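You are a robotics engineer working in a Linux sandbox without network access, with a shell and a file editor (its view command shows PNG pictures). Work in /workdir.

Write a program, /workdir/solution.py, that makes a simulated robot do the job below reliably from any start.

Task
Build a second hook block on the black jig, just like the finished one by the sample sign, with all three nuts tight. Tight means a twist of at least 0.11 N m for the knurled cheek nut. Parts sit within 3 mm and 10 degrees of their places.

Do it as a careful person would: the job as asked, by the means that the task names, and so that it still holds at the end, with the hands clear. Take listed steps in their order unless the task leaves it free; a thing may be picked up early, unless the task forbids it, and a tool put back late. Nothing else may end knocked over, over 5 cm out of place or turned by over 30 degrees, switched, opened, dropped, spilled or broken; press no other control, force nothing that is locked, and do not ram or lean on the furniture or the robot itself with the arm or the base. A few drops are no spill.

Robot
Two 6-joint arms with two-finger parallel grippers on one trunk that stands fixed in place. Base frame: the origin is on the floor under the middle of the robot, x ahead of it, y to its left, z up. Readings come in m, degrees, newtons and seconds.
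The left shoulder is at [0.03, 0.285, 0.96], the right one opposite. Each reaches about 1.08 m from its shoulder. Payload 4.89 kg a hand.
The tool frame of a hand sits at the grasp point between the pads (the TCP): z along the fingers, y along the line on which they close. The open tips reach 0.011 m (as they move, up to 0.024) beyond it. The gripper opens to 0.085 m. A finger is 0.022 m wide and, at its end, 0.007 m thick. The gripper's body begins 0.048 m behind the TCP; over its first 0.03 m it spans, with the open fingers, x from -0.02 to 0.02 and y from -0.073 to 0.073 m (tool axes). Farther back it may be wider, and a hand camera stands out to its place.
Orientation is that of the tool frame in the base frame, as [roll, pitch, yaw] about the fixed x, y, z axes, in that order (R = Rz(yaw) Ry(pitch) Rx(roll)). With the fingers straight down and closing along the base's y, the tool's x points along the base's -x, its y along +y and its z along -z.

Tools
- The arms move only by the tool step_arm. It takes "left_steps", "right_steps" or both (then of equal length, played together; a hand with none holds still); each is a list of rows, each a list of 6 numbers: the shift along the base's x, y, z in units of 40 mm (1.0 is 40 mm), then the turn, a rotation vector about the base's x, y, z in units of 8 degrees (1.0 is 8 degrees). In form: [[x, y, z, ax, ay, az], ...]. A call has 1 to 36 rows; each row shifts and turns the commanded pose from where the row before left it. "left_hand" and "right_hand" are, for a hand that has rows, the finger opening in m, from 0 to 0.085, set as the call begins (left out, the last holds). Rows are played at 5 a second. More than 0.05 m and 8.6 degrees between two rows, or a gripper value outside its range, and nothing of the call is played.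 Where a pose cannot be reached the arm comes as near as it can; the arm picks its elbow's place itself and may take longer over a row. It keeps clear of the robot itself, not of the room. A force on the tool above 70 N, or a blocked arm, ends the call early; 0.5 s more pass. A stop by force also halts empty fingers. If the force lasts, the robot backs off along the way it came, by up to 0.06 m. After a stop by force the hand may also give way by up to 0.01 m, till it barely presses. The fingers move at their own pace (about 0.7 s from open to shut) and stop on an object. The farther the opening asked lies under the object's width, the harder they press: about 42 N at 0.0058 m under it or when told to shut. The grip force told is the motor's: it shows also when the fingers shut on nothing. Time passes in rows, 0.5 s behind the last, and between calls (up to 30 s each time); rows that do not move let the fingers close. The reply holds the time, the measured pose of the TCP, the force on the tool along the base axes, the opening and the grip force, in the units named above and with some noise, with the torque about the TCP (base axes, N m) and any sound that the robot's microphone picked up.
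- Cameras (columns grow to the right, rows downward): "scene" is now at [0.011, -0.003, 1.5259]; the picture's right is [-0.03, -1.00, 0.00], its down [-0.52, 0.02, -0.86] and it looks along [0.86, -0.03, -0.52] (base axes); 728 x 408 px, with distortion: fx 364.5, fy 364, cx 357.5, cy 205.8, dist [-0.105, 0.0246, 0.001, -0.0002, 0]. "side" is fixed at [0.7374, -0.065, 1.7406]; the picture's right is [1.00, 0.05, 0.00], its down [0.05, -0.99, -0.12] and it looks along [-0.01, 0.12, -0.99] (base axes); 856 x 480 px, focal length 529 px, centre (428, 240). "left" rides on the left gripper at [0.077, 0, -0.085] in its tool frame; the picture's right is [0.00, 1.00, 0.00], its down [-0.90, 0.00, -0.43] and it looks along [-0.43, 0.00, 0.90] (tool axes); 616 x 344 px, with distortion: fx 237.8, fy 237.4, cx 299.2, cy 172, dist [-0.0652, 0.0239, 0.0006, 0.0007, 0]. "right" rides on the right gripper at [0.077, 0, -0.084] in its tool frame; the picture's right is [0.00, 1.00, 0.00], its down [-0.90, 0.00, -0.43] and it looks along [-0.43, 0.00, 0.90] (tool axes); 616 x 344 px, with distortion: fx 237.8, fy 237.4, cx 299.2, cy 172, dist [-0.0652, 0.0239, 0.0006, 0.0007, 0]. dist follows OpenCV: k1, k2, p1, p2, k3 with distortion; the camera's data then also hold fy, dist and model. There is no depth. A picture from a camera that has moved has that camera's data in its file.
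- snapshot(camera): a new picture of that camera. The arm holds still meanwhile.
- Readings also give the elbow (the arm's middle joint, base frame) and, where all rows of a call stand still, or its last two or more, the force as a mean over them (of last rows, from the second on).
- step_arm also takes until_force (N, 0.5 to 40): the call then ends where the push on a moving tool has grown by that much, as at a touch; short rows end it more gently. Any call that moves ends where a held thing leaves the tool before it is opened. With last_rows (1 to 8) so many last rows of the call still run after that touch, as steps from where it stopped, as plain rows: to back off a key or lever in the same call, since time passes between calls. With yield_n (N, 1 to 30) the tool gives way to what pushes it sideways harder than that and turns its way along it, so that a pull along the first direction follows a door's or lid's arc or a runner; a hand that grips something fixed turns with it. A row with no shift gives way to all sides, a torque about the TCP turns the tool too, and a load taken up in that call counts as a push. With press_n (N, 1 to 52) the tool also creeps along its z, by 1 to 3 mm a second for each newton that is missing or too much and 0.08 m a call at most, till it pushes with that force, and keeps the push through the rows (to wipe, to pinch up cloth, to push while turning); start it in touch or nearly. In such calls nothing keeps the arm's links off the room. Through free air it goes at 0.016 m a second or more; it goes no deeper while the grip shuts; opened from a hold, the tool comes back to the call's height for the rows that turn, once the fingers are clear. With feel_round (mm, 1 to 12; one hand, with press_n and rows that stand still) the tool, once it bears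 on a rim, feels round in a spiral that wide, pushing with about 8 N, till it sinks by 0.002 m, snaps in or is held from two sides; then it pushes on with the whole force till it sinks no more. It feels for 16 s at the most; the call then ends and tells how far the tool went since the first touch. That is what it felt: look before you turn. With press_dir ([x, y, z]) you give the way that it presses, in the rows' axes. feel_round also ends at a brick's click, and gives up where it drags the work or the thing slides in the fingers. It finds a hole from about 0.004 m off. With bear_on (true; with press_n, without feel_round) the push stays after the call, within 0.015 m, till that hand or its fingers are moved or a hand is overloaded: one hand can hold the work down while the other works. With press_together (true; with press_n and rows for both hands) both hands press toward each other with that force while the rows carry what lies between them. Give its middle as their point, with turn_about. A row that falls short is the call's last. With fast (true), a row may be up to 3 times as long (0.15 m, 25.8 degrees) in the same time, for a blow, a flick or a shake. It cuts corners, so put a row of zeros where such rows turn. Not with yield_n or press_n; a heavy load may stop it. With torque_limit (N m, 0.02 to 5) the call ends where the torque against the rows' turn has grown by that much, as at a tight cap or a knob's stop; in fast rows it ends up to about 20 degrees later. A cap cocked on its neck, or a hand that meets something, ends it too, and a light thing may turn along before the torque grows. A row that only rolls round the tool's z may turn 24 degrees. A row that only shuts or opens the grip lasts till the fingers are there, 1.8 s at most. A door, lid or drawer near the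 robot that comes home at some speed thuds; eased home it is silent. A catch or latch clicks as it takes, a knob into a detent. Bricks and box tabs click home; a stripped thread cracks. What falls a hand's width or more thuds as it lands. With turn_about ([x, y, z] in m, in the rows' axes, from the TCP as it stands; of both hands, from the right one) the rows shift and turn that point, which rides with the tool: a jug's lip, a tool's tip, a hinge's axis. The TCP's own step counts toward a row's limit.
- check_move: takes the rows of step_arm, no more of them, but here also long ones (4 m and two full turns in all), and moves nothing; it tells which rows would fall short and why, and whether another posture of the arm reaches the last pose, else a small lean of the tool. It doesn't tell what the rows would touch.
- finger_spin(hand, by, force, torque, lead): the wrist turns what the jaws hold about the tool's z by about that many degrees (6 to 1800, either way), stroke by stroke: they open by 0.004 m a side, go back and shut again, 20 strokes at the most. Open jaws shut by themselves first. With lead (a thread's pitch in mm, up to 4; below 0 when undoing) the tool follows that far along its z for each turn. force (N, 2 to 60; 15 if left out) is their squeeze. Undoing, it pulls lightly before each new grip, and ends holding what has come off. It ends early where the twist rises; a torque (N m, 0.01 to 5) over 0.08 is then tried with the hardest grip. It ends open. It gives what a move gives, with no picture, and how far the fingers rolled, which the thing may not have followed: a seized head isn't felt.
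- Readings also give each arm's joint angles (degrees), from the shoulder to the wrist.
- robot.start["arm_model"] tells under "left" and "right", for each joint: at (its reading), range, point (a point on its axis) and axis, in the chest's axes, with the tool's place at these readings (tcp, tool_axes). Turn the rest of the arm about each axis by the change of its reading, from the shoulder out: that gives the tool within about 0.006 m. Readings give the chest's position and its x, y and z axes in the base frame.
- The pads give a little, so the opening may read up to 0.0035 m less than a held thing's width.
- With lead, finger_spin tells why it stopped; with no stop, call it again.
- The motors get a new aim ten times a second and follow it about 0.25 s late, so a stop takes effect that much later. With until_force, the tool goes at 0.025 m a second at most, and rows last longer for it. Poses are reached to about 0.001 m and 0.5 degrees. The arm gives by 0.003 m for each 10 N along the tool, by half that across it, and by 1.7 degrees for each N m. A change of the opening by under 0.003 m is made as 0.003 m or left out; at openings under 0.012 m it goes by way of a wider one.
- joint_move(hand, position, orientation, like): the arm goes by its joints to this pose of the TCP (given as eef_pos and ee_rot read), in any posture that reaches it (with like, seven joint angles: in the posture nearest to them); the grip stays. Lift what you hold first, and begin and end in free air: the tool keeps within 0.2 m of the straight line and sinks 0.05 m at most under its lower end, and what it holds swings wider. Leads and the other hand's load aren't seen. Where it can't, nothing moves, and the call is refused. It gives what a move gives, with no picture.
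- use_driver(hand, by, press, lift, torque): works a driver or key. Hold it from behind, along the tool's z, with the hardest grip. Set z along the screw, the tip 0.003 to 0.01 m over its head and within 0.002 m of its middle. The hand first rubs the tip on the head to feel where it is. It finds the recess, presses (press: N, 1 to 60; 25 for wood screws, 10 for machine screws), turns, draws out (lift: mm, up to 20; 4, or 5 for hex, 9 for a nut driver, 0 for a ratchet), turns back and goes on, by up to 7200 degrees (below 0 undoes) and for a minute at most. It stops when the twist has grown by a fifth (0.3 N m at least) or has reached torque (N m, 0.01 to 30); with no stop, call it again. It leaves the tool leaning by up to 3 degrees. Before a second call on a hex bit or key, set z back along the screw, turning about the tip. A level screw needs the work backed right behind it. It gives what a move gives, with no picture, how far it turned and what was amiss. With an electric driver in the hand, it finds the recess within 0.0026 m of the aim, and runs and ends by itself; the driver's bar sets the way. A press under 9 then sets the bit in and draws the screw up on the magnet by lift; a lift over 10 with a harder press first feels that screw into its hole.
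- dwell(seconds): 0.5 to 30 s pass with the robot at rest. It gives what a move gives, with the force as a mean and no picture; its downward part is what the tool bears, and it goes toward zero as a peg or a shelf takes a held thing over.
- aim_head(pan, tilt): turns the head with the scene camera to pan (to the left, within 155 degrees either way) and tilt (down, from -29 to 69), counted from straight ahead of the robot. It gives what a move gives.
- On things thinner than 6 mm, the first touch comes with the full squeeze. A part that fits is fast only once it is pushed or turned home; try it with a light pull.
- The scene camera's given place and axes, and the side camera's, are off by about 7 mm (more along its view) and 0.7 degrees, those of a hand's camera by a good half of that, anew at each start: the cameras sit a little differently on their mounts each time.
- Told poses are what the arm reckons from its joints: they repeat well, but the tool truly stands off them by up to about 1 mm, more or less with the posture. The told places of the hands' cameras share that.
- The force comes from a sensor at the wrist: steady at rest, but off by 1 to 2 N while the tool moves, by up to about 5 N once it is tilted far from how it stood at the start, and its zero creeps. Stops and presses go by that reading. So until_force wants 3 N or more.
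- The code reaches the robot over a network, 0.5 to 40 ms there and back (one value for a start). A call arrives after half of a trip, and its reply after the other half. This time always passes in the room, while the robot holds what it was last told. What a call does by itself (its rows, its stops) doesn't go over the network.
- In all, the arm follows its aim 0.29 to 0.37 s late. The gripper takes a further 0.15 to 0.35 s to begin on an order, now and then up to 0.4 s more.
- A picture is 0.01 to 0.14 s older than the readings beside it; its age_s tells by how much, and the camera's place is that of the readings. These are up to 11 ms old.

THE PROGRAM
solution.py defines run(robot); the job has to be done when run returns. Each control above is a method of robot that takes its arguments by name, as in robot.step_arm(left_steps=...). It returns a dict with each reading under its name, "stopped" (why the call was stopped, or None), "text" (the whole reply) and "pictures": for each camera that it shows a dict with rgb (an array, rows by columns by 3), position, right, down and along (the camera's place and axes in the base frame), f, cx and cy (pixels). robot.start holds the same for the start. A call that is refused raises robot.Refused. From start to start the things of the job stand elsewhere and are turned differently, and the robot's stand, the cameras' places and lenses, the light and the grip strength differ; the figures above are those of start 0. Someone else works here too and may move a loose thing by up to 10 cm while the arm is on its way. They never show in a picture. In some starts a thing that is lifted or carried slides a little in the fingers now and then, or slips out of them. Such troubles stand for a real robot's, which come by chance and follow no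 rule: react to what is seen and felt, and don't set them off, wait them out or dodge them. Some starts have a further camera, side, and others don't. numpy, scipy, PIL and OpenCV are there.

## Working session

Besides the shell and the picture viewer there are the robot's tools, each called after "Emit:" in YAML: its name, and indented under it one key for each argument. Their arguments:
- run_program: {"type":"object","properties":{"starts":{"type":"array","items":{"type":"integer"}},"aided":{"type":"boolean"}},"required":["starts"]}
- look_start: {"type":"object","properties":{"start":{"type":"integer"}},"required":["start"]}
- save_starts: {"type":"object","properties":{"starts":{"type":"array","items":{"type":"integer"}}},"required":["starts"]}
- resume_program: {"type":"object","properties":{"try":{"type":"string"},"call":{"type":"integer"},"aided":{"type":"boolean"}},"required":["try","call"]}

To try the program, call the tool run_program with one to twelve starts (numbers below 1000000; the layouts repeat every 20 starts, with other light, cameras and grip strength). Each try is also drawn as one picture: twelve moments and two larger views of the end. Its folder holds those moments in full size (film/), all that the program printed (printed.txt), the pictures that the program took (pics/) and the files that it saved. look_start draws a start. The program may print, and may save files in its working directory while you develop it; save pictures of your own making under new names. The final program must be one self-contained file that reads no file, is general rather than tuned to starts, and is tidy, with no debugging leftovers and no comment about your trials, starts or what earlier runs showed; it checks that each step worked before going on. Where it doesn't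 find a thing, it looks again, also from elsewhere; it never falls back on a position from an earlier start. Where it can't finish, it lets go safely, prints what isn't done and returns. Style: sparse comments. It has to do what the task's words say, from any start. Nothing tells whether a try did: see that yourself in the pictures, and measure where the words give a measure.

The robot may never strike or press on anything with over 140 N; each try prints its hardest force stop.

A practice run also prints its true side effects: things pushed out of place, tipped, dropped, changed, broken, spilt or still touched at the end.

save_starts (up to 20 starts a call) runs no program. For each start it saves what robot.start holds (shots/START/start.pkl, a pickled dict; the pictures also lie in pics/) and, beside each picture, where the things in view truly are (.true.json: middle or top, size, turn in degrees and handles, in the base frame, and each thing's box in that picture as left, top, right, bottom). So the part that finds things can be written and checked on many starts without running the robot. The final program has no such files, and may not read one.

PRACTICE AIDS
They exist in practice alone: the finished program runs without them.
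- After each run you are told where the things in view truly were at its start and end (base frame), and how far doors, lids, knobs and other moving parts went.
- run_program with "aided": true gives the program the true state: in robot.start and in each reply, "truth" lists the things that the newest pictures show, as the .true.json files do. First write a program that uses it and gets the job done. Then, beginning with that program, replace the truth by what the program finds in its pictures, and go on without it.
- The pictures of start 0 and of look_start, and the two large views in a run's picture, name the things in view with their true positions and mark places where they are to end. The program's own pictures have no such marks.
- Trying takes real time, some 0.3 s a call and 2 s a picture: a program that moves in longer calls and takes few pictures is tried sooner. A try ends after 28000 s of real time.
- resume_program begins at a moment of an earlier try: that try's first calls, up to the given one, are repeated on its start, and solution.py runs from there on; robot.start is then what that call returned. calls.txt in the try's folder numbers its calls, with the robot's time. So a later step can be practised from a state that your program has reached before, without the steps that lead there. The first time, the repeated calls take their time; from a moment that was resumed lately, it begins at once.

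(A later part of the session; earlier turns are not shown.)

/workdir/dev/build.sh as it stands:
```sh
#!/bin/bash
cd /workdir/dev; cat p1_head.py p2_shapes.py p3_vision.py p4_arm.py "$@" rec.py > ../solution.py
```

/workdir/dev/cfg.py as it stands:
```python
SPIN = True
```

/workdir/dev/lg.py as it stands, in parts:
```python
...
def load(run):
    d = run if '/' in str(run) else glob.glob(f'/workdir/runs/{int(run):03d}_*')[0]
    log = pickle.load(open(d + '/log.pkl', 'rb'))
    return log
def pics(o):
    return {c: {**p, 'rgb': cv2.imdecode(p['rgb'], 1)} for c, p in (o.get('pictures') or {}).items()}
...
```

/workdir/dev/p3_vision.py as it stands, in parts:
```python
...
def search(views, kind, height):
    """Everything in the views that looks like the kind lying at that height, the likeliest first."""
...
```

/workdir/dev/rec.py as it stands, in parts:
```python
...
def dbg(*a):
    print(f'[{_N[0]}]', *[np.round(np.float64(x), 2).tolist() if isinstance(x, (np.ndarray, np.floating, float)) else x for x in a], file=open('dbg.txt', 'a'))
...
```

```bash
cd /workdir/dev; ./build.sh p5_plan.py p6_job.py cfg.py; cat /tmp/fake.py | head -50
```

```text
import sys,pickle; sys.path.insert(0,'/workdir')
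import solution; from solution import *
solution.dbg=lambda *a:print(*[np.round(x,2) if isinstance(x,(np.ndarray,float)) else x for x in a]) if a[0] not in('stroke',) else 0
class R:
    Refused=KeyError
    def __init__(s): s.start=pickle.load(open('/workdir/shots/1/start.pkl','rb')); s.s=dict(s.start); s.floor=0; s.n=0; s.tw=0
    def step_arm(s,**k):
        a='left' if 'left_steps' in k else 'right'; rows=np.array(k[a+'_steps']); s.n+=1
        assert len(rows)<=36 and np.linalg.norm(rows[:,:3],axis=1).max()<=1.25, rows
        p=np.array(s.s[a+'_eef_pos'])*1000; Rm=Rotation.from_euler('xyz',s.s[a+'_ee_rot'],degrees=True); st=None
        if a+'_hand' in k:
            w=k[a+'_hand']; g=w<.02 and p[2]<832
            s.s[a+'_width']=.02 if g else w; s.s[a+'_grip_force']=20*g
        for r in rows:
            t=np.linalg.norm(r[3:])*8
            assert t<=8.6 or (t<=24 and abs(Rm.as_matrix()[2,2])>0.999),r
            p=p+r[:3]*40; Rm=Rotation.from_rotvec(r[3:]*8,degrees=True)*Rm
            if s.s[a+'_grip_force']: s.floor=max(836.3,s.floor+r[5]*8/360*.8)
            if 'until_force' in k and s.s[a+'_width']<.013 and p[2]<s.floor: p[2]=s.floor; st='touch'; break
        s.tw=s.tw+.03 if 'press_n' in k else s.tw*(abs(rows).sum()==0)
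        s.s[a+'_wrist_torque']=[0,0,s.tw]; s.s[a+'_eef_pos']=p/1000; s.s[a+'_ee_rot']=Rm.as_euler('xyz',degrees=True); s.s['stopped']=st
        return dict(s.s)
for jig in ([930,-17,776,270.],[680,-68,776,225.]):
    r=R(); j=Job(r); j.jig=np.array(jig); j.done=list(SEATS); j.see_jig=lambda v:True
    for a in j.rig.arms: a.bench=760.; a.look=lambda:0
    r.floor=841.; j.tighten(SEATS[6]); print(r.n)
a=j.rig.left; a.move(np.array([769.7,174,849]),111,-32); a.move(np.array([895.,46,849]),291,-32,18); print(a.tcp,a.yaw)
```

```bash
cd /workdir; sed -i "s/not in('stroke',)/not in('stroke','spin')/; s/s.tw=s.tw+.03 if 'press_n' in k else s.tw\*(abs(rows).sum()==0)/s.tw=s.tw+.03 if 'press_n' in k or (s.s[a+'_grip_force'] and s.floor<=836.3) else s.tw*(abs(rows).sum()==0)/" /tmp/fake.py; python3 /tmp/fake.py 2>&1 | cut -c1-150 | tail -32
```

```text
=== stroke middle nut right 20 256.94 156.94
idle [0. 0. 0.]
nut top 2.06 [ 0.    0.   -6.94] [0. 0. 0.]
nut top -1.19 [  0.     0.   -10.19] [0. 0. 0.]
press 0.3 [0. 0. 0.] [ 0.    0.   -1.21]
press 0.6 [0. 0. 0.] [ 0.    0.   -1.23]
press 0.9 [0. 0. 0.] [ 0.    0.   -1.24]
press 1.2 [0. 0. 0.] [ 0.    0.   -1.26]
press 1.5 [0. 0. 0.] [-0.   -0.   -1.28]
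press 1.8 [0. 0. 0.] [ 0.   -0.   -1.29]
press 2.1 [0. 0. 0.] [-0.   -0.   -1.31]
press 2.4 [0. 0. 0.] [-0.    0.   -1.33]
TIGHT middle nut
198
=== stroke middle nut left 0 311.71 -8.29
idle [0. 0. 0.]
nut top 4.7 [ 0.   0.  -4.3] [0. 0. 0.]
nut top 0.0 [ 0.  0. -9.] [0. 0. 0.]
press 0.3 [0. 0. 0.] [ 0.    0.   -0.02]
press 0.6 [0. 0. 0.] [ 0.    0.   -0.03]
press 0.9 [0. 0. 0.] [ 0.    0.   -0.05]
press 1.2 [0. 0. 0.] [ 0.    0.   -0.07]
press 1.5 [0. 0. 0.] [ 0.    0.   -0.08]
press 1.8 [0. 0. 0.] [ 0.   0.  -0.1]
press 2.1 [0. 0. 0.] [ 0.    0.   -0.12]
press 2.4 [0. 0. 0.] [ 0.    0.   -0.13]
TIGHT middle nut
136
[895.  46. 849.] 291.0
```

```bash
cd /workdir; cat > dev/replay.py <<'E'
# replay.py RUNDIR N : feeds a run's logged replies to solution.py while its calls agree
import sys,os; sys.path[:0]=['/workdir','/workdir/dev']
from lg import *
log=load(os.path.abspath(sys.argv[1])); N=int(sys.argv[2]); os.chdir('/tmp')
if os.path.exists('dbg.txt'): os.remove('dbg.txt')
import solution
class Done(BaseException): pass
class R:
    Refused=KeyError
    def __init__(s): s.i=0; s.start={**log[0][2],'pictures':pics(log[0][2])}
    def __getattr__(s,name):
        def g(**k):
            s.i+=1
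            if s.i>=min(N,len(log)): print('reached',s.i); raise Done
            n,kk,o=log[s.i]
            if n!=name or set(k)!=set(kk) or any('steps' in x and abs(np.sum(k[x],0)-np.sum(kk[x],0)).max()>0.05 for x in k): print('differs at',s.i,name,list(k),n,list(kk)); raise Done
            return {**o,'pictures':pics(o)}
        return g
try: getattr(solution,'_run',solution.run)(R())
except Done: pass
E
time python3 dev/replay.py runs/019_start64 400; grep "cheek" /tmp/dbg.txt | cut -c1-200
```

```text
differs at 193 step_arm ['left_steps', 'left_hand'] step_arm ['left_steps', 'left_hand']
[0] seen front cheek [630.22, 28.53, 770.68, 226.78] 0.88 [629.95, 28.13, 770.37, 226.69, 0.27, 0.54] 0.93
[0] === plan front cheek 4.14 right (np.float64(226.78486375437123), 0) -1.9
[0] found front cheek 0.68 [629.94, 27.94, 769.52, 226.55] 0.91 eye [13.39, 0.74, -155.82]
[0] seated? front cheek 0 [0.11, 0.52, 0.0, -0.06] 0.78 True
real	0m37.836s
user	0m38.127s
sys	0m0.400s
```

Emit:
run_program:
  starts: [100,101,121,102,103,105,107,109,110,111,112,113]

```text
start 100: the program ran to its end; ended at 1497 s after 859 calls; force stops 0; side effects: none; picture: runs/025_start100/film.png
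truly, at the start (base frame, m): small cream sheave middle [0.853, 0.284, 0.772], turned -164.0 degrees; large teal sheave middle [0.905, 0.078, 0.772], turned 29.0 degrees; hook spacer middle [0.801, 0.146, 0.764], turned -151.0 degrees; red hook middle [0.733, 0.145, 0.764], turned 73.0 degrees; hook spacer middle [0.822, 0.185, 0.764], turned -27.0 degrees; front cheek middle [0.784, -0.004, 0.77], turned -73.0 degrees; knurled cheek nut middle [0.874, -0.188, 0.765], turned -73.0 degrees; knurled cheek nut middle [0.769, -0.205, 0.765], turned 35.0 degrees; knurled cheek nut middle [0.76, -0.282, 0.765], turned -33.0 degrees; finished hook block middle [0.855, -0.309, 0.779], turned -90.0 degrees
truly, at the end (base frame, m): small cream sheave middle [0.881, -0.017, 0.788], turned 165.0 degrees; large teal sheave middle [0.88, -0.063, 0.788], turned -2.0 degrees; hook spacer middle [0.879, -0.117, 0.78], turned 178.0 degrees; red hook middle [0.878, -0.138, 0.788], turned -92.0 degrees; hook spacer middle [0.879, -0.117, 0.796], turned 16.0 degrees; front cheek middle [0.88, -0.065, 0.801], turned -91.0 degrees; knurled cheek nut middle [0.879, -0.117, 0.807], turned 177.0 degrees; knurled cheek nut middle [0.88, -0.063, 0.808], turned 34.0 degrees; knurled cheek nut middle [0.881, -0.017, 0.808], turned -34.0 degrees
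truly, parts that move: zero button slides from 0 (shut) to 3 (open) mm: -0 at the start, -0 to -0 on the way, -0 at the end; tachometer spindle turns from 0 (shut) to 360 (open) degrees: -0 at the start, -0 to -0 on the way, -0 at the end; tachometer pointer turns from 0 (shut) to 270 (open) degrees: 0 at the start, 0 to 0 on the way, 0 at the end; kitchen scale tare button slides from 0 (shut) to 2 (open) mm: -0 at the start, -0 to -0 on the way, -0 at the end; smooth black motor brake lever turns from 0 (shut) to -22 (open) degrees: 0 at the start, 0 to 0 on the way, 0 at the end; smooth black motor reversing lever turns from 0 (shut) to -20 (open) degrees: 0 at the start, 0 to 0 on the way, 0 at the end; electric motor reversing lever turns from 0 (shut) to 28 (open) degrees: 0 at the start, 0 to 0 on the way, 0 at the end; outer terminal nut turns from 0 (shut) to 360 (open) degrees: -0 at the start, -0 to -0 on the way, -0 at the end
[44] the bench was not felt where it was seen
[360] the nut has been moved
The hook block is built and its three nuts are tight.
cpu 68.7

start 101: the program ran to its end; ended at 1501 s after 832 calls; force stops 0; side effects: none; picture: runs/025_start101/film.png
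truly, at the start (base frame, m): small cream sheave middle [0.802, 0.266, 0.772], turned 156.0 degrees; large teal sheave middle [0.942, 0.249, 0.772], turned -145.0 degrees; hook spacer middle [0.764, 0.067, 0.764], turned 101.0 degrees; red hook middle [0.768, 0.201, 0.764], turned 91.0 degrees; hook spacer middle [0.882, 0.147, 0.764], turned -32.0 degrees; front cheek middle [0.848, 0.024, 0.77], turned -82.0 degrees; knurled cheek nut middle [0.778, -0.071, 0.765], turned -93.0 degrees; knurled cheek nut middle [0.864, -0.112, 0.765], turned 128.0 degrees; knurled cheek nut middle [0.816, -0.309, 0.765], turned -43.0 degrees; cheek rest middle [0.849, 0.02, 0.764], turned -82.0 degrees; pinned back cheek middle [0.93, -0.016, 0.793], turned -90.0 degrees; iron assembly jig middle [0.93, -0.016, 0.769], turned -90.0 degrees
truly, at the end (base frame, m): small cream sheave middle [0.931, 0.032, 0.788], turned 139.0 degrees; large teal sheave middle [0.93, -0.014, 0.788], turned -175.0 degrees; hook spacer middle [1.076, -0.107, 0.768], turned 164.0 degrees; red hook middle [0.931, -0.089, 0.787], turned -85.0 degrees; hook spacer middle [0.93, -0.068, 0.78], turned -59.0 degrees; front cheek middle [0.93, -0.016, 0.801], turned -91.0 degrees; knurled cheek nut middle [0.93, -0.014, 0.808], turned -95.0 degrees; knurled cheek nut middle [0.864, -0.112, 0.765], turned 128.0 degrees; knurled cheek nut middle [0.816, -0.309, 0.765], turned -43.0 degrees
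truly, parts that move: zero button slides from 0 (shut) to 3 (open) mm: -0 at the start, -0 to -0 on the way, -0 at the end; tachometer spindle turns from 0 (shut) to 360 (open) degrees: -0 at the start, -0 to -0 on the way, -0 at the end; tachometer pointer turns from 0 (shut) to 270 (open) degrees: 0 at the start, 0 to 0 on the way, 0 at the end; kitchen scale tare button slides from 0 (shut) to 2 (open) mm: -0 at the start, -0 to -0 on the way, -0 at the end; outer terminal nut turns from 0 (shut) to 360 (open) degrees: -0 at the start, -0 to -0 on the way, -0 at the end; smooth black clockwork motor winding square turns from 0 (shut) to -360 (open) degrees: 0 at the start, 0 to 0 on the way, 0 at the end; smooth black clockwork motor drive shaft turns from 0 (shut) to 360 (open) degrees: 0 at the start, 0 to 0 on the way, 0 at the end
[57] the cream sheave has been moved
[130] a part slipped from the fingers
[155] something is in the hand's way
[241] the spacer is not where it was seen
[268] the spacer was not found
[295] the spacer was not found
[320] something is in the hand's way
[623] the nut is not where it was seen
[646] the nut is not where it was seen
[669] the nut is not where it was seen
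[692] the nut is not where it was seen
[715] the nut is not where it was seen
[738] the nut is not where it was seen
[761] the nut is not where it was seen
[784] the nut is not where it was seen
[807] the nut is not where it was seen
[830] the nut is not where it was seen
Not finished: the nut is not where it was seen; wide end nut not fitted; hook end nut not fitted
cpu 203.3

start 121: the program ran to its end; ended at 1903 s after 1023 calls; force stops 0; side effects: none; picture: runs/025_start121/film.png
truly, at the start (base frame, m): small cream sheave middle [0.802, 0.266, 0.772], turned 156.0 degrees; large teal sheave middle [0.942, 0.249, 0.772], turned -145.0 degrees; hook spacer middle [0.764, 0.067, 0.764], turned 101.0 degrees; red hook middle [0.768, 0.201, 0.764], turned 91.0 degrees; hook spacer middle [0.882, 0.147, 0.764], turned -32.0 degrees; front cheek middle [0.848, 0.024, 0.77], turned -82.0 degrees; knurled cheek nut middle [0.778, -0.071, 0.765], turned -93.0 degrees; knurled cheek nut middle [0.864, -0.112, 0.765], turned 128.0 degrees; knurled cheek nut middle [0.816, -0.309, 0.765], turned -43.0 degrees; finished hook block middle [0.905, -0.259, 0.779], turned -90.0 degrees
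truly, at the end (base frame, m): small cream sheave middle [0.93, 0.031, 0.788], turned 145.0 degrees; large teal sheave middle [0.933, -0.015, 0.788], turned -170.0 degrees; hook spacer middle [0.937, -0.068, 0.78], turned 96.0 degrees; red hook middle [0.936, -0.089, 0.788], turned -93.0 degrees; hook spacer middle [0.937, -0.068, 0.796], turned -66.0 degrees; front cheek middle [0.933, -0.016, 0.801], turned -86.0 degrees; knurled cheek nut middle [0.933, -0.014, 0.808], turned -89.0 degrees; knurled cheek nut middle [0.93, 0.032, 0.808], turned 133.0 degrees; knurled cheek nut middle [0.937, -0.068, 0.807], turned -70.0 degrees
truly, parts that move: zero button slides from 0 (shut) to 3 (open) mm: -0 at the start, -0 to -0 on the way, -0 at the end; tachometer spindle turns from 0 (shut) to 360 (open) degrees: -0 at the start, -0 to -0 on the way, -0 at the end; tachometer pointer turns from 0 (shut) to 270 (open) degrees: 0 at the start, 0 to 0 on the way, 0 at the end; kitchen scale tare button slides from 0 (shut) to 2 (open) mm: -0 at the start, -0 to -0 on the way, -0 at the end; smooth black clockwork motor winding square turns from 0 (shut) to -360 (open) degrees: 0 at the start, 0 to 0 on the way, 0 at the end
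[53] the cream sheave is not where it was seen
[958] the hook is askew
[971] the hook is askew
[983] the hook is askew
[997] the hook is askew
[1010] the hook is askew
The hook block is built and its three nuts are tight.
cpu 67.5

start 102: the program ran to its end; ended at 1278 s after 769 calls; force stops 0; side effects: none; picture: runs/025_start102/film.png
truly, at the start (base frame, m): small cream sheave middle [0.864, 0.046, 0.772], turned -130.0 degrees; large teal sheave middle [0.93, 0.079, 0.772], turned -91.0 degrees; hook spacer middle [0.95, 0.184, 0.764], turned 36.0 degrees; red hook middle [0.873, 0.143, 0.764], turned -19.0 degrees; hook spacer middle [0.94, 0.24, 0.764], turned -100.0 degrees; front cheek middle [0.743, 0.078, 0.77], turned -114.0 degrees; knurled cheek nut middle [0.646, -0.015, 0.765], turned 73.0 degrees; knurled cheek nut middle [0.676, -0.151, 0.765], turned -152.0 degrees; knurled cheek nut middle [0.55, -0.063, 0.765], turned -163.0 degrees; finished hook block middle [0.563, -0.222, 0.779], turned -135.0 degrees; sample sign middle [0.615, -0.269, 0.773], turned -135.0 degrees; broken mainspring middle [0.709, -0.254, 0.764], turned -135.0 degrees; kitchen scale tare button middle [0.597, -0.371, 0.779], slid to -0.0 (shut 0.0, open 0.002); pinned back cheek middle [0.752, -0.068, 0.793], turned -135.0 degrees; iron assembly jig middle [0.752, -0.068, 0.769], turned -135.0 degrees; kitchen scale middle [0.697, -0.392, 0.769], turned -135.0 degrees
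truly, at the end (base frame, m): small cream sheave middle [0.787, -0.034, 0.788], turned -116.0 degrees; large teal sheave middle [0.754, -0.066, 0.788], turned -61.0 degrees; hook spacer middle [0.715, -0.103, 0.796], turned 77.0 degrees; red hook middle [0.7, -0.118, 0.788], turned -137.0 degrees; hook spacer middle [0.715, -0.103, 0.78], turned -102.0 degrees; front cheek middle [0.753, -0.067, 0.801], turned -136.0 degrees; knurled cheek nut middle [0.787, -0.034, 0.808], turned 73.0 degrees; knurled cheek nut middle [0.715, -0.104, 0.807], turned 30.0 degrees; knurled cheek nut middle [0.754, -0.066, 0.808], turned -164.0 degrees; kitchen scale tare button middle [0.597, -0.371, 0.779], slid to -0.0 (shut 0.0, open 0.002); finished hook block middle [0.563, -0.222, 0.779], turned -135.0 degrees; sample sign middle [0.615, -0.269, 0.773], turned -135.0 degrees; kitchen scale middle [0.697, -0.392, 0.769], turned -135.0 degrees; broken mainspring middle [0.709, -0.254, 0.764], turned -135.0 degrees
truly, parts that move: kitchen scale tare button slides from 0 (shut) to 2 (open) mm: -0 at the start, -0 to -0 on the way, -0 at the end; zero button slides from 0 (shut) to 3 (open) mm: -0 at the start, -0 to -0 on the way, -0 at the end; tachometer spindle turns from 0 (shut) to 360 (open) degrees: -0 at the start, -0 to -0 on the way, -0 at the end; tachometer pointer turns from 0 (shut) to 270 (open) degrees: 0 at the start, 0 to 0 on the way, 0 at the end; smooth black clockwork motor drive shaft turns from 0 (shut) to 360 (open) degrees: 0 at the start, 0 to 0 on the way, 0 at the end; smooth black clockwork motor winding square turns from 0 (shut) to -360 (open) degrees: 0 at the start, 0 to 0 on the way, 0 at the end
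[77] the teal sheave has been moved
The hook block is built and its three nuts are tight.
cpu 60.2

start 103: the program ran to its end; ended at 1268 s after 775 calls; force stops 0; side effects: none; picture: runs/025_start103/film.png
truly, at the start (base frame, m): small cream sheave middle [0.872, -0.021, 0.772], turned -159.0 degrees; large teal sheave middle [0.944, 0.036, 0.772], turned -136.0 degrees; hook spacer middle [0.849, 0.1, 0.764], turned 176.0 degrees; red hook middle [0.752, 0.084, 0.764], turned 22.0 degrees; hook spacer middle [0.862, 0.044, 0.764], turned -72.0 degrees; front cheek middle [0.755, -0.008, 0.77], turned -130.0 degrees; knurled cheek nut middle [0.532, -0.144, 0.765], turned 141.0 degrees; knurled cheek nut middle [0.569, -0.199, 0.765], turned 138.0 degrees; knurled cheek nut middle [0.447, -0.258, 0.765], turned 124.0 degrees; finished hook block middle [0.563, -0.293, 0.779], turned -135.0 degrees; sample sign middle [0.615, -0.339, 0.773], turned -135.0 degrees; kitchen scale tare button middle [0.597, -0.441, 0.779], slid to -0.0 (shut 0.0, open 0.002); broken mainspring middle [0.709, -0.325, 0.764], turned -135.0 degrees; kitchen scale middle [0.697, -0.463, 0.769], turned -135.0 degrees; zero button middle [0.817, -0.315, 0.783], slid to -0.0 (shut 0.0, open 0.003); hand tachometer middle [0.834, -0.304, 0.772], turned 33.0 degrees
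truly, at the end (base frame, m): small cream sheave middle [0.787, -0.104, 0.788], turned -160.0 degrees; large teal sheave middle [0.754, -0.136, 0.788], turned -106.0 degrees; hook spacer middle [0.715, -0.174, 0.78], turned 145.0 degrees; red hook middle [0.701, -0.189, 0.788], turned -135.0 degrees; hook spacer middle [0.715, -0.174, 0.796], turned -10.0 degrees; front cheek middle [0.753, -0.138, 0.801], turned -135.0 degrees; knurled cheek nut middle [0.754, -0.136, 0.808], turned 140.0 degrees; knurled cheek nut middle [0.716, -0.174, 0.807], turned 107.0 degrees; knurled cheek nut middle [0.787, -0.104, 0.808], turned 125.0 degrees; finished hook block middle [0.563, -0.293, 0.779], turned -135.0 degrees; kitchen scale tare button middle [0.597, -0.441, 0.779], slid to -0.0 (shut 0.0, open 0.002); sample sign middle [0.615, -0.339, 0.773], turned -135.0 degrees; kitchen scale middle [0.697, -0.463, 0.769], turned -135.0 degrees; broken mainspring middle [0.709, -0.325, 0.764], turned -135.0 degrees
truly, parts that move: kitchen scale tare button slides from 0 (shut) to 2 (open) mm: -0 at the start, -0 to -0 on the way, -0 at the end; zero button slides from 0 (shut) to 3 (open) mm: -0 at the start, -0 to -0 on the way, -0 at the end; tachometer spindle turns from 0 (shut) to 360 (open) degrees: -0 at the start, -0 to -0 on the way, -0 at the end; tachometer pointer turns from 0 (shut) to 270 (open) degrees: 0 at the start, 0 to 0 on the way, 0 at the end
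The hook block is built and its three nuts are tight.
cpu 44.4

start 105: the program ran to its end; ended at 1251 s after 744 calls; force stops 0; side effects: none; picture: runs/025_start105/film.png
truly, at the start (base frame, m): small cream sheave middle [0.902, 0.102, 0.772], turned -121.0 degrees; large teal sheave middle [0.91, 0.204, 0.772], turned -10.0 degrees; hook spacer middle [0.455, -0.11, 0.764], turned -48.0 degrees; red hook middle [0.818, 0.082, 0.764], turned -161.0 degrees; hook spacer middle [0.824, 0.169, 0.764], turned -37.0 degrees; front cheek middle [0.615, 0.017, 0.77], turned -141.0 degrees; knurled cheek nut middle [0.561, -0.103, 0.765], turned 142.0 degrees; knurled cheek nut middle [0.524, -0.033, 0.765], turned -169.0 degrees; knurled cheek nut middle [0.414, -0.164, 0.765], turned -5.0 degrees; finished hook block middle [0.492, -0.222, 0.779], turned -135.0 degrees; sample sign middle [0.544, -0.269, 0.773], turned -135.0 degrees; broken mainspring middle [0.639, -0.254, 0.764], turned -135.0 degrees; kitchen scale tare button middle [0.526, -0.371, 0.779], slid to -0.0 (shut 0.0, open 0.002); pinned back cheek middle [0.682, -0.068, 0.793], turned -135.0 degrees; iron assembly jig middle [0.682, -0.068, 0.769], turned -135.0 degrees; zero button middle [0.746, -0.244, 0.783], slid to -0.0 (shut 0.0, open 0.003)
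truly, at the end (base frame, m): small cream sheave middle [0.716, -0.033, 0.788], turned -122.0 degrees; large teal sheave middle [0.684, -0.066, 0.788], turned 1.0 degrees; hook spacer middle [0.645, -0.103, 0.78], turned -48.0 degrees; red hook middle [0.629, -0.118, 0.788], turned -136.0 degrees; hook spacer middle [0.645, -0.103, 0.796], turned 6.0 degrees; front cheek middle [0.682, -0.067, 0.801], turned -136.0 degrees; knurled cheek nut middle [0.645, -0.103, 0.807], turned 93.0 degrees; knurled cheek nut middle [0.684, -0.066, 0.808], turned -171.0 degrees; knurled cheek nut middle [0.717, -0.034, 0.808], turned -5.0 degrees; kitchen scale tare button middle [0.526, -0.371, 0.779], slid to -0.0 (shut 0.0, open 0.002); sample sign middle [0.544, -0.269, 0.773], turned -135.0 degrees; finished hook block middle [0.492, -0.222, 0.779], turned -135.0 degrees; kitchen scale middle [0.626, -0.392, 0.769], turned -135.0 degrees; broken mainspring middle [0.639, -0.254, 0.764], turned -135.0 degrees; zero button middle [0.746, -0.244, 0.783], slid to -0.0 (shut 0.0, open 0.003); hand tachometer middle [0.763, -0.233, 0.772], turned 33.0 degrees
truly, parts that move: kitchen scale tare button slides from 0 (shut) to 2 (open) mm: -0 at the start, -0 to -0 on the way, -0 at the end; zero button slides from 0 (shut) to 3 (open) mm: -0 at the start, -0 to -0 on the way, -0 at the end; tachometer pointer turns from 0 (shut) to 270 (open) degrees: 0 at the start, 0 to 0 on the way, 0 at the end; tachometer spindle turns from 0 (shut) to 360 (open) degrees: -0 at the start, -0 to -0 on the way, -0 at the end; electric motor reversing lever turns from 0 (shut) to 28 (open) degrees: 0 at the start, 0 to 0 on the way, 0 at the end; smooth black clockwork motor drive shaft turns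 from 0 (shut) to 360 (open) degrees: 0 at the start, 0 to 0 on the way, 0 at the end
The hook block is built and its three nuts are tight.
cpu 44.0

start 107: the program ran to its end; ended at 612 s after 306 calls; force stops 0; side effects: none; picture: runs/025_start107/film.png
truly, at the start (base frame, m): small cream sheave middle [0.87, 0.385, 0.772], turned 70.0 degrees; large teal sheave middle [0.846, 0.225, 0.772], turned 28.0 degrees; hook spacer middle [0.883, 0.326, 0.764], turned -146.0 degrees; red hook middle [0.734, 0.299, 0.764], turned 140.0 degrees; hook spacer middle [0.828, 0.308, 0.764], turned -156.0 degrees; front cheek middle [0.638, 0.234, 0.77], turned -131.0 degrees; knurled cheek nut middle [0.638, 0.152, 0.765], turned -165.0 degrees; knurled cheek nut middle [0.589, 0.078, 0.765], turned -81.0 degrees; knurled cheek nut middle [0.408, -0.031, 0.765], turned 170.0 degrees; sample sign middle [0.58, -0.092, 0.773], turned -135.0 degrees; kitchen scale tare button middle [0.561, -0.194, 0.779], slid to -0.0 (shut 0.0, open 0.002); finished hook block middle [0.528, -0.045, 0.779], turned -135.0 degrees; cheek rest middle [0.635, 0.231, 0.764], turned -131.0 degrees; broken mainspring middle [0.674, -0.077, 0.764], turned -135.0 degrees; kitchen scale middle [0.661, -0.216, 0.769], turned -135.0 degrees; zero button middle [0.782, -0.067, 0.783], slid to -0.0 (shut 0.0, open 0.003)
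truly, at the end (base frame, m): small cream sheave middle [0.921, 0.372, 0.774], turned 76.0 degrees; large teal sheave middle [0.846, 0.225, 0.772], turned 28.0 degrees; hook spacer middle [0.883, 0.326, 0.764], turned -146.0 degrees; red hook middle [0.734, 0.299, 0.764], turned 140.0 degrees; hook spacer middle [0.828, 0.308, 0.764], turned -156.0 degrees; front cheek middle [0.638, 0.234, 0.77], turned -131.0 degrees; knurled cheek nut middle [0.638, 0.152, 0.765], turned -165.0 degrees; knurled cheek nut middle [0.589, 0.078, 0.765], turned -81.0 degrees; knurled cheek nut middle [0.408, -0.031, 0.765], turned 170.0 degrees; kitchen scale tare button middle [0.561, -0.194, 0.779], slid to -0.0 (shut 0.0, open 0.002); cheek rest middle [0.635, 0.231, 0.764], turned -131.0 degrees; kitchen scale middle [0.661, -0.216, 0.769], turned -135.0 degrees; sample sign middle [0.58, -0.092, 0.773], turned -135.0 degrees; finished hook block middle [0.528, -0.045, 0.779], turned -135.0 degrees
truly, parts that move: kitchen scale tare button slides from 0 (shut) to 2 (open) mm: -0 at the start, -0 to -0 on the way, -0 at the end; zero button slides from 0 (shut) to 3 (open) mm: -0 at the start, -0 to -0 on the way, -0 at the end; tachometer spindle turns from 0 (shut) to 360 (open) degrees: -0 at the start, -0 to -0 on the way, -0 at the end; tachometer pointer turns from 0 (shut) to 270 (open) degrees: 0 at the start, 0 to 0 on the way, 0 at the end; smooth black clockwork motor winding square turns from 0 (shut) to -360 (open) degrees: 0 at the start, 0 to 0 on the way, 0 at the end; outer terminal nut turns from 0 (shut) to 360 (open) degrees: -0 at the start, -0 to -0 on the way, -0 at the end; electric motor reversing lever turns from 0 (shut) to 28 (open) degrees: 0 at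 the start, 0 to 0 on the way, 0 at the end; smooth black clockwork motor drive shaft turns from 0 (shut) to 360 (open) degrees: 0 at the start, 0 to 0 on the way, 0 at the end
[61] a part slipped from the fingers
[88] the cream sheave was not found
[115] the cream sheave was not found
[142] the cream sheave was not found
[169] the cream sheave was not found
[196] the cream sheave was not found
[223] the cream sheave was not found
[250] the cream sheave was not found
[277] the cream sheave was not found
[304] the cream sheave was not found
Not finished: the cream sheave was not found; cream sheave not fitted; teal sheave not fitted; lower spacer not fitted; hook not fitted; upper spacer not fitted; front cheek not fitted; middle nut not fitted; wide end nut not fitted; hook end nut not fitted
cpu 174.4

start 109: the program ran to its end; ended at 1508 s after 908 calls; force stops 0; side effects: none; picture: runs/025_start109/film.png
truly, at the start (base frame, m): small cream sheave middle [0.481, 0.115, 0.772], turned -92.0 degrees; large teal sheave middle [0.725, 0.175, 0.772], turned 72.0 degrees; hook spacer middle [0.867, 0.314, 0.764], turned -134.0 degrees; red hook middle [0.705, 0.258, 0.764], turned 64.0 degrees; hook spacer middle [0.587, 0.191, 0.764], turned -25.0 degrees; front cheek middle [0.587, 0.108, 0.77], turned -144.0 degrees; knurled cheek nut middle [0.463, -0.012, 0.765], turned 66.0 degrees; knurled cheek nut middle [0.424, 0.05, 0.765], turned 87.0 degrees; knurled cheek nut middle [0.327, -0.06, 0.765], turned 125.0 degrees; zero button middle [0.711, -0.138, 0.783], slid to -0.0 (shut 0.0, open 0.003); broken mainspring middle [0.603, -0.148, 0.764], turned -135.0 degrees; hand tachometer middle [0.728, -0.127, 0.772], turned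 33.0 degrees; kitchen scale middle [0.59, -0.286, 0.769], turned -135.0 degrees; sample sign middle [0.509, -0.163, 0.773], turned -135.0 degrees; kitchen scale tare button middle [0.491, -0.264, 0.779], slid to -0.0 (shut 0.0, open 0.002); tachometer spindle middle [0.794, -0.084, 0.77], turned to -0.0 degrees (shut 0.0, open 360.0)
truly, at the end (base frame, m): small cream sheave middle [0.681, 0.073, 0.788], turned -78.0 degrees; large teal sheave middle [0.648, 0.041, 0.788], turned 87.0 degrees; hook spacer middle [0.61, 0.003, 0.78], turned -136.0 degrees; red hook middle [0.594, -0.011, 0.788], turned -136.0 degrees; hook spacer middle [0.61, 0.003, 0.796], turned 19.0 degrees; front cheek middle [0.647, 0.039, 0.801], turned -136.0 degrees; knurled cheek nut middle [0.648, 0.04, 0.808], turned 65.0 degrees; knurled cheek nut middle [0.61, 0.003, 0.807], turned 28.0 degrees; knurled cheek nut middle [0.681, 0.072, 0.808], turned 125.0 degrees; kitchen scale tare button middle [0.491, -0.264, 0.779], slid to -0.0 (shut 0.0, open 0.002); kitchen scale middle [0.59, -0.286, 0.769], turned -135.0 degrees; sample sign middle [0.509, -0.163, 0.773], turned -135.0 degrees; finished hook block middle [0.457, -0.116, 0.779], turned -135.0 degrees; broken mainspring middle [0.603, -0.148, 0.764], turned -135.0 degrees; cheek rest middle [0.584, 0.106, 0.764], turned -144.0 degrees; zero button middle [0.711, -0.138, 0.783], slid to -0.0 (shut 0.0, open 0.003)
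truly, parts that move: zero button slides from 0 (shut) to 3 (open) mm: -0 at the start, -0 to -0 on the way, -0 at the end; kitchen scale tare button slides from 0 (shut) to 2 (open) mm: -0 at the start, -0 to -0 on the way, -0 at the end; tachometer spindle turns from 0 (shut) to 360 (open) degrees: -0 at the start, -0 to -0 on the way, -0 at the end; tachometer pointer turns from 0 (shut) to 270 (open) degrees: 0 at the start, 0 to 0 on the way, 0 at the end; electric motor reversing lever turns from 0 (shut) to 28 (open) degrees: 0 at the start, 0 to 0 on the way, 0 at the end
The hook block is built and its three nuts are tight.
cpu 44.1

start 110: the program ran to its end; ended at 1277 s after 786 calls; force stops 0; side effects: none; picture: runs/025_start110/film.png
truly, at the start (base frame, m): small cream sheave middle [0.831, 0.03, 0.772], turned -5.0 degrees; large teal sheave middle [0.865, 0.104, 0.772], turned -114.0 degrees; hook spacer middle [0.764, 0.128, 0.764], turned 148.0 degrees; red hook middle [0.774, 0.191, 0.764], turned 108.0 degrees; hook spacer middle [0.514, -0.029, 0.764], turned 173.0 degrees; front cheek middle [0.64, 0.092, 0.77], turned -151.0 degrees; knurled cheek nut middle [0.581, -0.005, 0.765], turned -101.0 degrees; knurled cheek nut middle [0.625, -0.029, 0.765], turned -69.0 degrees; knurled cheek nut middle [0.462, -0.087, 0.765], turned 13.0 degrees; kitchen scale middle [0.661, -0.357, 0.769], turned -135.0 degrees; broken mainspring middle [0.674, -0.219, 0.764], turned -135.0 degrees; kitchen scale tare button middle [0.562, -0.335, 0.779], slid to -0.0 (shut 0.0, open 0.002); zero button middle [0.782, -0.209, 0.783], slid to -0.0 (shut 0.0, open 0.003); sample sign middle [0.58, -0.233, 0.773], turned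 -135.0 degrees; hand tachometer middle [0.798, -0.198, 0.772], turned 33.0 degrees; finished hook block middle [0.528, -0.187, 0.779], turned -135.0 degrees
truly, at the end (base frame, m): small cream sheave middle [0.752, 0.002, 0.788], turned 11.0 degrees; large teal sheave middle [0.719, -0.03, 0.788], turned -100.0 degrees; hook spacer middle [0.68, -0.067, 0.796], turned -164.0 degrees; red hook middle [0.665, -0.083, 0.788], turned -136.0 degrees; hook spacer middle [0.68, -0.068, 0.78], turned 174.0 degrees; front cheek middle [0.718, -0.032, 0.801], turned -136.0 degrees; knurled cheek nut middle [0.719, -0.03, 0.808], turned -102.0 degrees; knurled cheek nut middle [0.752, 0.002, 0.808], turned -69.0 degrees; knurled cheek nut middle [0.68, -0.068, 0.807], turned -40.0 degrees; kitchen scale tare button middle [0.562, -0.335, 0.779], slid to -0.0 (shut 0.0, open 0.002); sample sign middle [0.58, -0.233, 0.773], turned -135.0 degrees; finished hook block middle [0.528, -0.187, 0.779], turned -135.0 degrees; kitchen scale middle [0.661, -0.357, 0.769], turned -135.0 degrees; broken mainspring middle [0.674, -0.219, 0.764], turned -135.0 degrees; cheek rest middle [0.637, 0.09, 0.764], turned -151.0 degrees
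truly, parts that move: kitchen scale tare button slides from 0 (shut) to 2 (open) mm: -0 at the start, -0 to -0 on the way, -0 at the end; zero button slides from 0 (shut) to 3 (open) mm: -0 at the start, -0 to -0 on the way, -0 at the end; tachometer spindle turns from 0 (shut) to 360 (open) degrees: -0 at the start, -0 to -0 on the way, -0 at the end; tachometer pointer turns from 0 (shut) to 270 (open) degrees: 0 at the start, 0 to 0 on the way, 0 at the end
[332] the nut is not where it was seen
The hook block is built and its three nuts are tight.
cpu 51.4

start 111: the program ran to its end; ended at 1444 s after 858 calls; force stops 0; side effects: none; picture: runs/025_start111/film.png
truly, at the start (base frame, m): small cream sheave middle [0.636, 0.174, 0.772], turned 120.0 degrees; large teal sheave middle [0.781, 0.098, 0.772], turned 2.0 degrees; hook spacer middle [0.601, 0.04, 0.764], turned 40.0 degrees; red hook middle [0.746, 0.253, 0.764], turned -15.0 degrees; hook spacer middle [0.895, 0.229, 0.764], turned 80.0 degrees; front cheek middle [0.688, 0.135, 0.77], turned -130.0 degrees; knurled cheek nut middle [0.571, 0.076, 0.765], turned 142.0 degrees; knurled cheek nut middle [0.492, -0.009, 0.765], turned 48.0 degrees; knurled cheek nut middle [0.529, 0.097, 0.765], turned 137.0 degrees; finished hook block middle [0.492, -0.151, 0.779], turned -135.0 degrees; sample sign middle [0.544, -0.198, 0.773], turned -135.0 degrees; kitchen scale tare button middle [0.526, -0.3, 0.779], slid to -0.0 (shut 0.0, open 0.002); broken mainspring middle [0.639, -0.183, 0.764], turned -135.0 degrees; kitchen scale middle [0.626, -0.322, 0.769], turned -135.0 degrees; zero button middle [0.746, -0.174, 0.783], slid to -0.0 (shut 0.0, open 0.003);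 pinned back cheek middle [0.682, 0.003, 0.793], turned -135.0 degrees
truly, at the end (base frame, m): small cream sheave middle [0.717, 0.037, 0.788], turned 120.0 degrees; large teal sheave middle [0.684, 0.005, 0.788], turned 30.0 degrees; hook spacer middle [0.645, -0.032, 0.78], turned 38.0 degrees; red hook middle [0.63, -0.047, 0.788], turned -136.0 degrees; hook spacer middle [0.645, -0.033, 0.796], turned 122.0 degrees; front cheek middle [0.682, 0.003, 0.801], turned -136.0 degrees; knurled cheek nut middle [0.717, 0.037, 0.808], turned 141.0 degrees; knurled cheek nut middle [0.684, 0.005, 0.808], turned 47.0 degrees; knurled cheek nut middle [0.645, -0.033, 0.807], turned -145.0 degrees; kitchen scale tare button middle [0.526, -0.3, 0.779], slid to -0.0 (shut 0.0, open 0.002); kitchen scale middle [0.626, -0.322, 0.769], turned -135.0 degrees; sample sign middle [0.544, -0.198, 0.773], turned -135.0 degrees; finished hook block middle [0.492, -0.151, 0.779], turned -135.0 degrees; broken mainspring middle [0.639, -0.183, 0.764], turned -135.0 degrees; cheek rest middle [0.686, 0.132, 0.764], turned -130.0 degrees; zero button middle [0.746, -0.174, 0.783], slid to -0.0 (shut 0.0, open 0.003)
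truly, parts that move: kitchen scale tare button slides from 0 (shut) to 2 (open) mm: -0 at the start, -0 to -0 on the way, -0 at the end; zero button slides from 0 (shut) to 3 (open) mm: -0 at the start, -0 to -0 on the way, -0 at the end; tachometer spindle turns from 0 (shut) to 360 (open) degrees: -0 at the start, -0 to -0 on the way, -0 at the end; tachometer pointer turns from 0 (shut) to 270 (open) degrees: 0 at the start, 0 to 0 on the way, 0 at the end; smooth black clockwork motor winding square turns from 0 (shut) to -360 (open) degrees: 0 at the start, 0 to 0 on the way, 0 at the end; electric motor reversing lever turns from 0 (shut) to 28 (open) degrees: 0 at the start, 0 to 0 on the way, 0 at the end
The hook block is built and its three nuts are tight.
cpu 44.0

start 112: the program ran to its end; ended at 1246 s after 726 calls; force stops 0; side effects: none; picture: runs/025_start112/film.png
truly, at the start (base frame, m): small cream sheave middle [0.626, 0.234, 0.772], turned 47.0 degrees; large teal sheave middle [0.869, 0.294, 0.772], turned 46.0 degrees; hook spacer middle [0.774, 0.226, 0.764], turned -102.0 degrees; red hook middle [0.704, 0.367, 0.764], turned -13.0 degrees; hook spacer middle [0.544, 0.052, 0.764], turned -60.0 degrees; front cheek middle [0.626, 0.136, 0.77], turned -133.0 degrees; knurled cheek nut middle [0.518, 0.025, 0.765], turned -151.0 degrees; knurled cheek nut middle [0.493, 0.071, 0.765], turned -88.0 degrees; knurled cheek nut middle [0.419, 0.036, 0.765], turned -33.0 degrees; finished hook block middle [0.492, -0.081, 0.779], turned -135.0 degrees; sample sign middle [0.544, -0.127, 0.773], turned -135.0 degrees; kitchen scale tare button middle [0.526, -0.229, 0.779], slid to -0.0 (shut 0.0, open 0.002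); broken mainspring middle [0.639, -0.113, 0.764], turned -135.0 degrees; kitchen scale middle [0.626, -0.251, 0.769], turned -135.0 degrees; zero button middle [0.746, -0.103, 0.783], slid to -0.0 (shut 0.0, open 0.003); pinned back cheek middle [0.682, 0.074, 0.793], turned -135.0 degrees
truly, at the end (base frame, m): small cream sheave middle [0.717, 0.108, 0.788], turned 46.0 degrees; large teal sheave middle [0.684, 0.076, 0.788], turned 60.0 degrees; hook spacer middle [0.645, 0.039, 0.796], turned -57.0 degrees; red hook middle [0.63, 0.024, 0.788], turned -136.0 degrees; hook spacer middle [0.645, 0.038, 0.78], turned -59.0 degrees; front cheek middle [0.682, 0.074, 0.801], turned -136.0 degrees; knurled cheek nut middle [0.717, 0.108, 0.808], turned -137.0 degrees; knurled cheek nut middle [0.683, 0.076, 0.808], turned -89.0 degrees; knurled cheek nut middle [0.645, 0.038, 0.807], turned -82.0 degrees; kitchen scale tare button middle [0.526, -0.229, 0.779], slid to -0.0 (shut 0.0, open 0.002); kitchen scale middle [0.626, -0.251, 0.769], turned -135.0 degrees; sample sign middle [0.544, -0.127, 0.773], turned -135.0 degrees; finished hook block middle [0.492, -0.081, 0.779], turned -135.0 degrees; cheek rest middle [0.623, 0.134, 0.764], turned -133.0 degrees; broken mainspring middle [0.639, -0.113, 0.764], turned -135.0 degrees
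truly, parts that move: kitchen scale tare button slides from 0 (shut) to 2 (open) mm: -0 at the start, -0 to -0 on the way, -0 at the end; zero button slides from 0 (shut) to 3 (open) mm: -0 at the start, -0 to -0 on the way, -0 at the end; tachometer spindle turns from 0 (shut) to 360 (open) degrees: -0 at the start, -0 to -0 on the way, -0 at the end; tachometer pointer turns from 0 (shut) to 270 (open) degrees: 0 at the start, 0 to 0 on the way, 0 at the end; electric motor reversing lever turns from 0 (shut) to 28 (open) degrees: 0 at the start, 0 to 0 on the way, 0 at the end
The hook block is built and its three nuts are tight.
cpu 44.4

start 113: the program ran to its end; ended at 1211 s after 767 calls; force stops 0; side effects: none; picture: runs/025_start113/film.png
truly, at the start (base frame, m): small cream sheave middle [0.853, 0.217, 0.772], turned -10.0 degrees; large teal sheave middle [0.807, 0.295, 0.772], turned -26.0 degrees; hook spacer middle [0.715, 0.191, 0.764], turned -117.0 degrees; red hook middle [0.67, 0.399, 0.764], turned -44.0 degrees; hook spacer middle [0.755, 0.159, 0.764], turned 13.0 degrees; front cheek middle [0.743, 0.048, 0.77], turned -93.0 degrees; knurled cheek nut middle [0.684, 0.118, 0.765], turned -36.0 degrees; knurled cheek nut middle [0.751, -0.05, 0.765], turned 12.0 degrees; knurled cheek nut middle [0.689, -0.175, 0.765], turned 96.0 degrees; finished hook block middle [0.805, -0.159, 0.779], turned -90.0 degrees; cheek rest middle [0.743, 0.044, 0.764], turned -93.0 degrees; sample sign middle [0.875, -0.155, 0.773], turned -90.0 degrees
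truly, at the end (base frame, m): small cream sheave middle [0.831, 0.133, 0.788], turned -12.0 degrees; large teal sheave middle [0.83, 0.087, 0.788], turned -88.0 degrees; hook spacer middle [0.829, 0.033, 0.78], turned -119.0 degrees; red hook middle [0.829, 0.012, 0.788], turned -91.0 degrees; hook spacer middle [0.829, 0.033, 0.796], turned -63.0 degrees; front cheek middle [0.83, 0.085, 0.801], turned -91.0 degrees; knurled cheek nut middle [0.83, 0.087, 0.808], turned -53.0 degrees; knurled cheek nut middle [0.831, 0.133, 0.808], turned 12.0 degrees; knurled cheek nut middle [0.829, 0.033, 0.807], turned -39.0 degrees
truly, parts that move: zero button slides from 0 (shut) to 3 (open) mm: -0 at the start, -0 to -0 on the way, -0 at the end; tachometer spindle turns from 0 (shut) to 360 (open) degrees: -0 at the start, -0 to -0 on the way, -0 at the end; tachometer pointer turns from 0 (shut) to 270 (open) degrees: 0 at the start, 0 to 0 on the way, 0 at the end; kitchen scale tare button slides from 0 (shut) to 2 (open) mm: -0 at the start, -0 to -0 on the way, -0 at the end; smooth black clockwork motor winding square turns from 0 (shut) to -360 (open) degrees: 0 at the start, 0 to 0 on the way, 0 at the end
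The hook block is built and its three nuts are tight.
cpu 44.0
```

```bash
cd /workdir; cat > dev/tight.py <<'E'
import sys,re,glob,json
import numpy as np
for d in sorted(glob.glob('/workdir/runs/'+sys.argv[1])):
    out=[]; cur=''; sp=[]; pr=[]; tot=0
    def flush():
        global cur,sp,pr,tot
        if sp: cur+=f" S{tot}:{max(sp[-20:])*10:.0f}/{sum(s>0.7 for s in sp)}"
        if pr: cur+=" P"+','.join(f'{p*10:.0f}' for p in pr[-3:])+f'({len(pr)})'
        sp=[];pr=[];tot=0
    for l in open(d+'/dbg.txt'):
        if m:=re.search(r'=== stroke (\w+).* nut (\w+) (\d+)',l): flush(); out.append(cur); cur=f'{m[1][:1]}{m[2][0]}{m[3]}'
        elif m:=re.search(r'nut top (\S+)',l): flush(); cur+=f' g{float(m[1]):.1f}'
        elif m:=re.search(r'\] spin (\S+) (\S+)',l):
            if pr: flush()
            tot+=int(m[1]); sp.append(float(m[2]))
        elif m:=re.search(r'\] press (\S+)',l): pr.append(float(m[1]))
    flush(); out.append(cur); print(d[-8:].strip('_'),' | '.join(out[1:]))
E
python3 dev/tight.py '025*'
```

```text
start100 mr0 g5.4 S2161:18/4 g0.7 P21,21,4(6) S17:18/2 | wr5 g5.2 S2187:16/8 g0.4 P18,20,22(6) | hr0 g4.5 S2332:11/20 g-0.2 P18,1,17(7) | mr0 g0.4 P7,16,13(9) S22:20/3 | wr5 g0.5 P17,20,21(5)
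start101 mr20 g5.1 S2185:16/5 g0.3 P1,3,2(8) S47:25/7
start102 ml0 g5.5 S2190:20/7 g0.7 P14,18,13(8) S42:18/7 | wl0 g5.6 S2163:17/4 g0.8 P18,21,23(6) | hr0 g4.7 S1976:16/14 g0.3 P18,18,3(5) S27:16/4 | ml0 g0.8 P5,2,24(7) | wl0 g0.6 P-2(1) S32:17/5
start103 mr0 g5.3 S2191:19/10 g0.6 P11,4,8(5) S47:20/8 | wr0 g5.4 S2211:17/14 g0.6 P-1,1,18(4) | hr0 g4.4 S2289:11/20 g-0.4 P20,20,24(6) | mr0 g0.4 P14,19,22(5) | wr0 g0.3 P-1,7,15(7) S17:19/2
start105 ml0 g5.6 S2188:17/9 g0.9 P14,16,21(5) | wl0 g5.5 S2168:19/5 g0.6 P17,18,22(4) | hr0 g4.5 S2272:11/20 g-0.3 P19,20,24(6) | ml0 g0.9 P21,21,26(7) | wl0 g0.6 P2,20,25(9)
start107 
start109 ml0 g5.5 S2185:18/9 g0.7 P12,19,2(5) S42:17/7 | wl0 g5.5 S2224:18/15 g0.6 P9,7(2) S32:18/5 | hl0 g4.5 S2327:11/20 g-0.4 P20,2,1(9) S217:12/20 g-0.1 P16,8,-3(4) S132:12/20 g-0.2 P17,20,24(7) | ml0 g0.4 P4,-6,26(9) | wl0 g0.5 P3,2,24(8)
start110 ml0 g5.3 S2170:20/6 g0.5 P20,20,22(8) | wl0 g5.2 S2188:20/7 g0.6 P18,18,23(7) | hl0 g4.5 S2292:11/20 g-0.3 P20,20,24(7) | ml0 g0.7 P12,18,22(5) | wl0 g0.6 P18,20,22(7)
start111 ml0 g5.1 S2202:18/11 g0.6 P8,12,11(6) S12:17/1 | wl0 g5.5 S2203:19/12 g0.7 P12,15,13(8) S17:16/2 | hl0 g4.7 S2168:10/20 g0.1 P11,14,5(7) S112:11/20 g-0.1 P14,15,17(8) | ml0 g0.7 P12,13,14(9) S17:16/2 | wl0 g0.5 P12,11,12(9) S102:17/17
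start112 ml0 g5.6 S2163:21/4 g0.7 P16,18,23(8) | wl0 g5.7 S2169:22/5 g0.8 P19,18,19(9) | hl0 g4.8 S2272:14/20 g-0.2 P13,16,23(5) | ml0 g0.8 P13,19,23(4) | wl0 g0.9 P18,16,24(4)
start113 ml0 g5.6 S2224:17/11 g0.9 P19,19,23(7) | wl0 g5.7 S2204:18/12 g0.7 P19,7,4(8) S62:19/11 | hl0 g4.9 S2020:14/20 g0.5 P19,-2,22(7) | ml0 g0.8 P14,16,22(6) | wl0 g0.8 P19,1,24(8)
start121 mr20 g5.5 S2165:22/2 g0.5 P-2,-8,-7(9) S27:18/3 | wl20 g5.1 S2171:20/4 g0.6 P9,4,7(6) S12:25/1 | hr15 g4.5 S2265:16/20 g-0.4 P16,11,24(8) | mr20 g0.2 P6,11,6(5) S12:22/1 | wl20 g0.3 P7,7,4(6) S12:24/1
```

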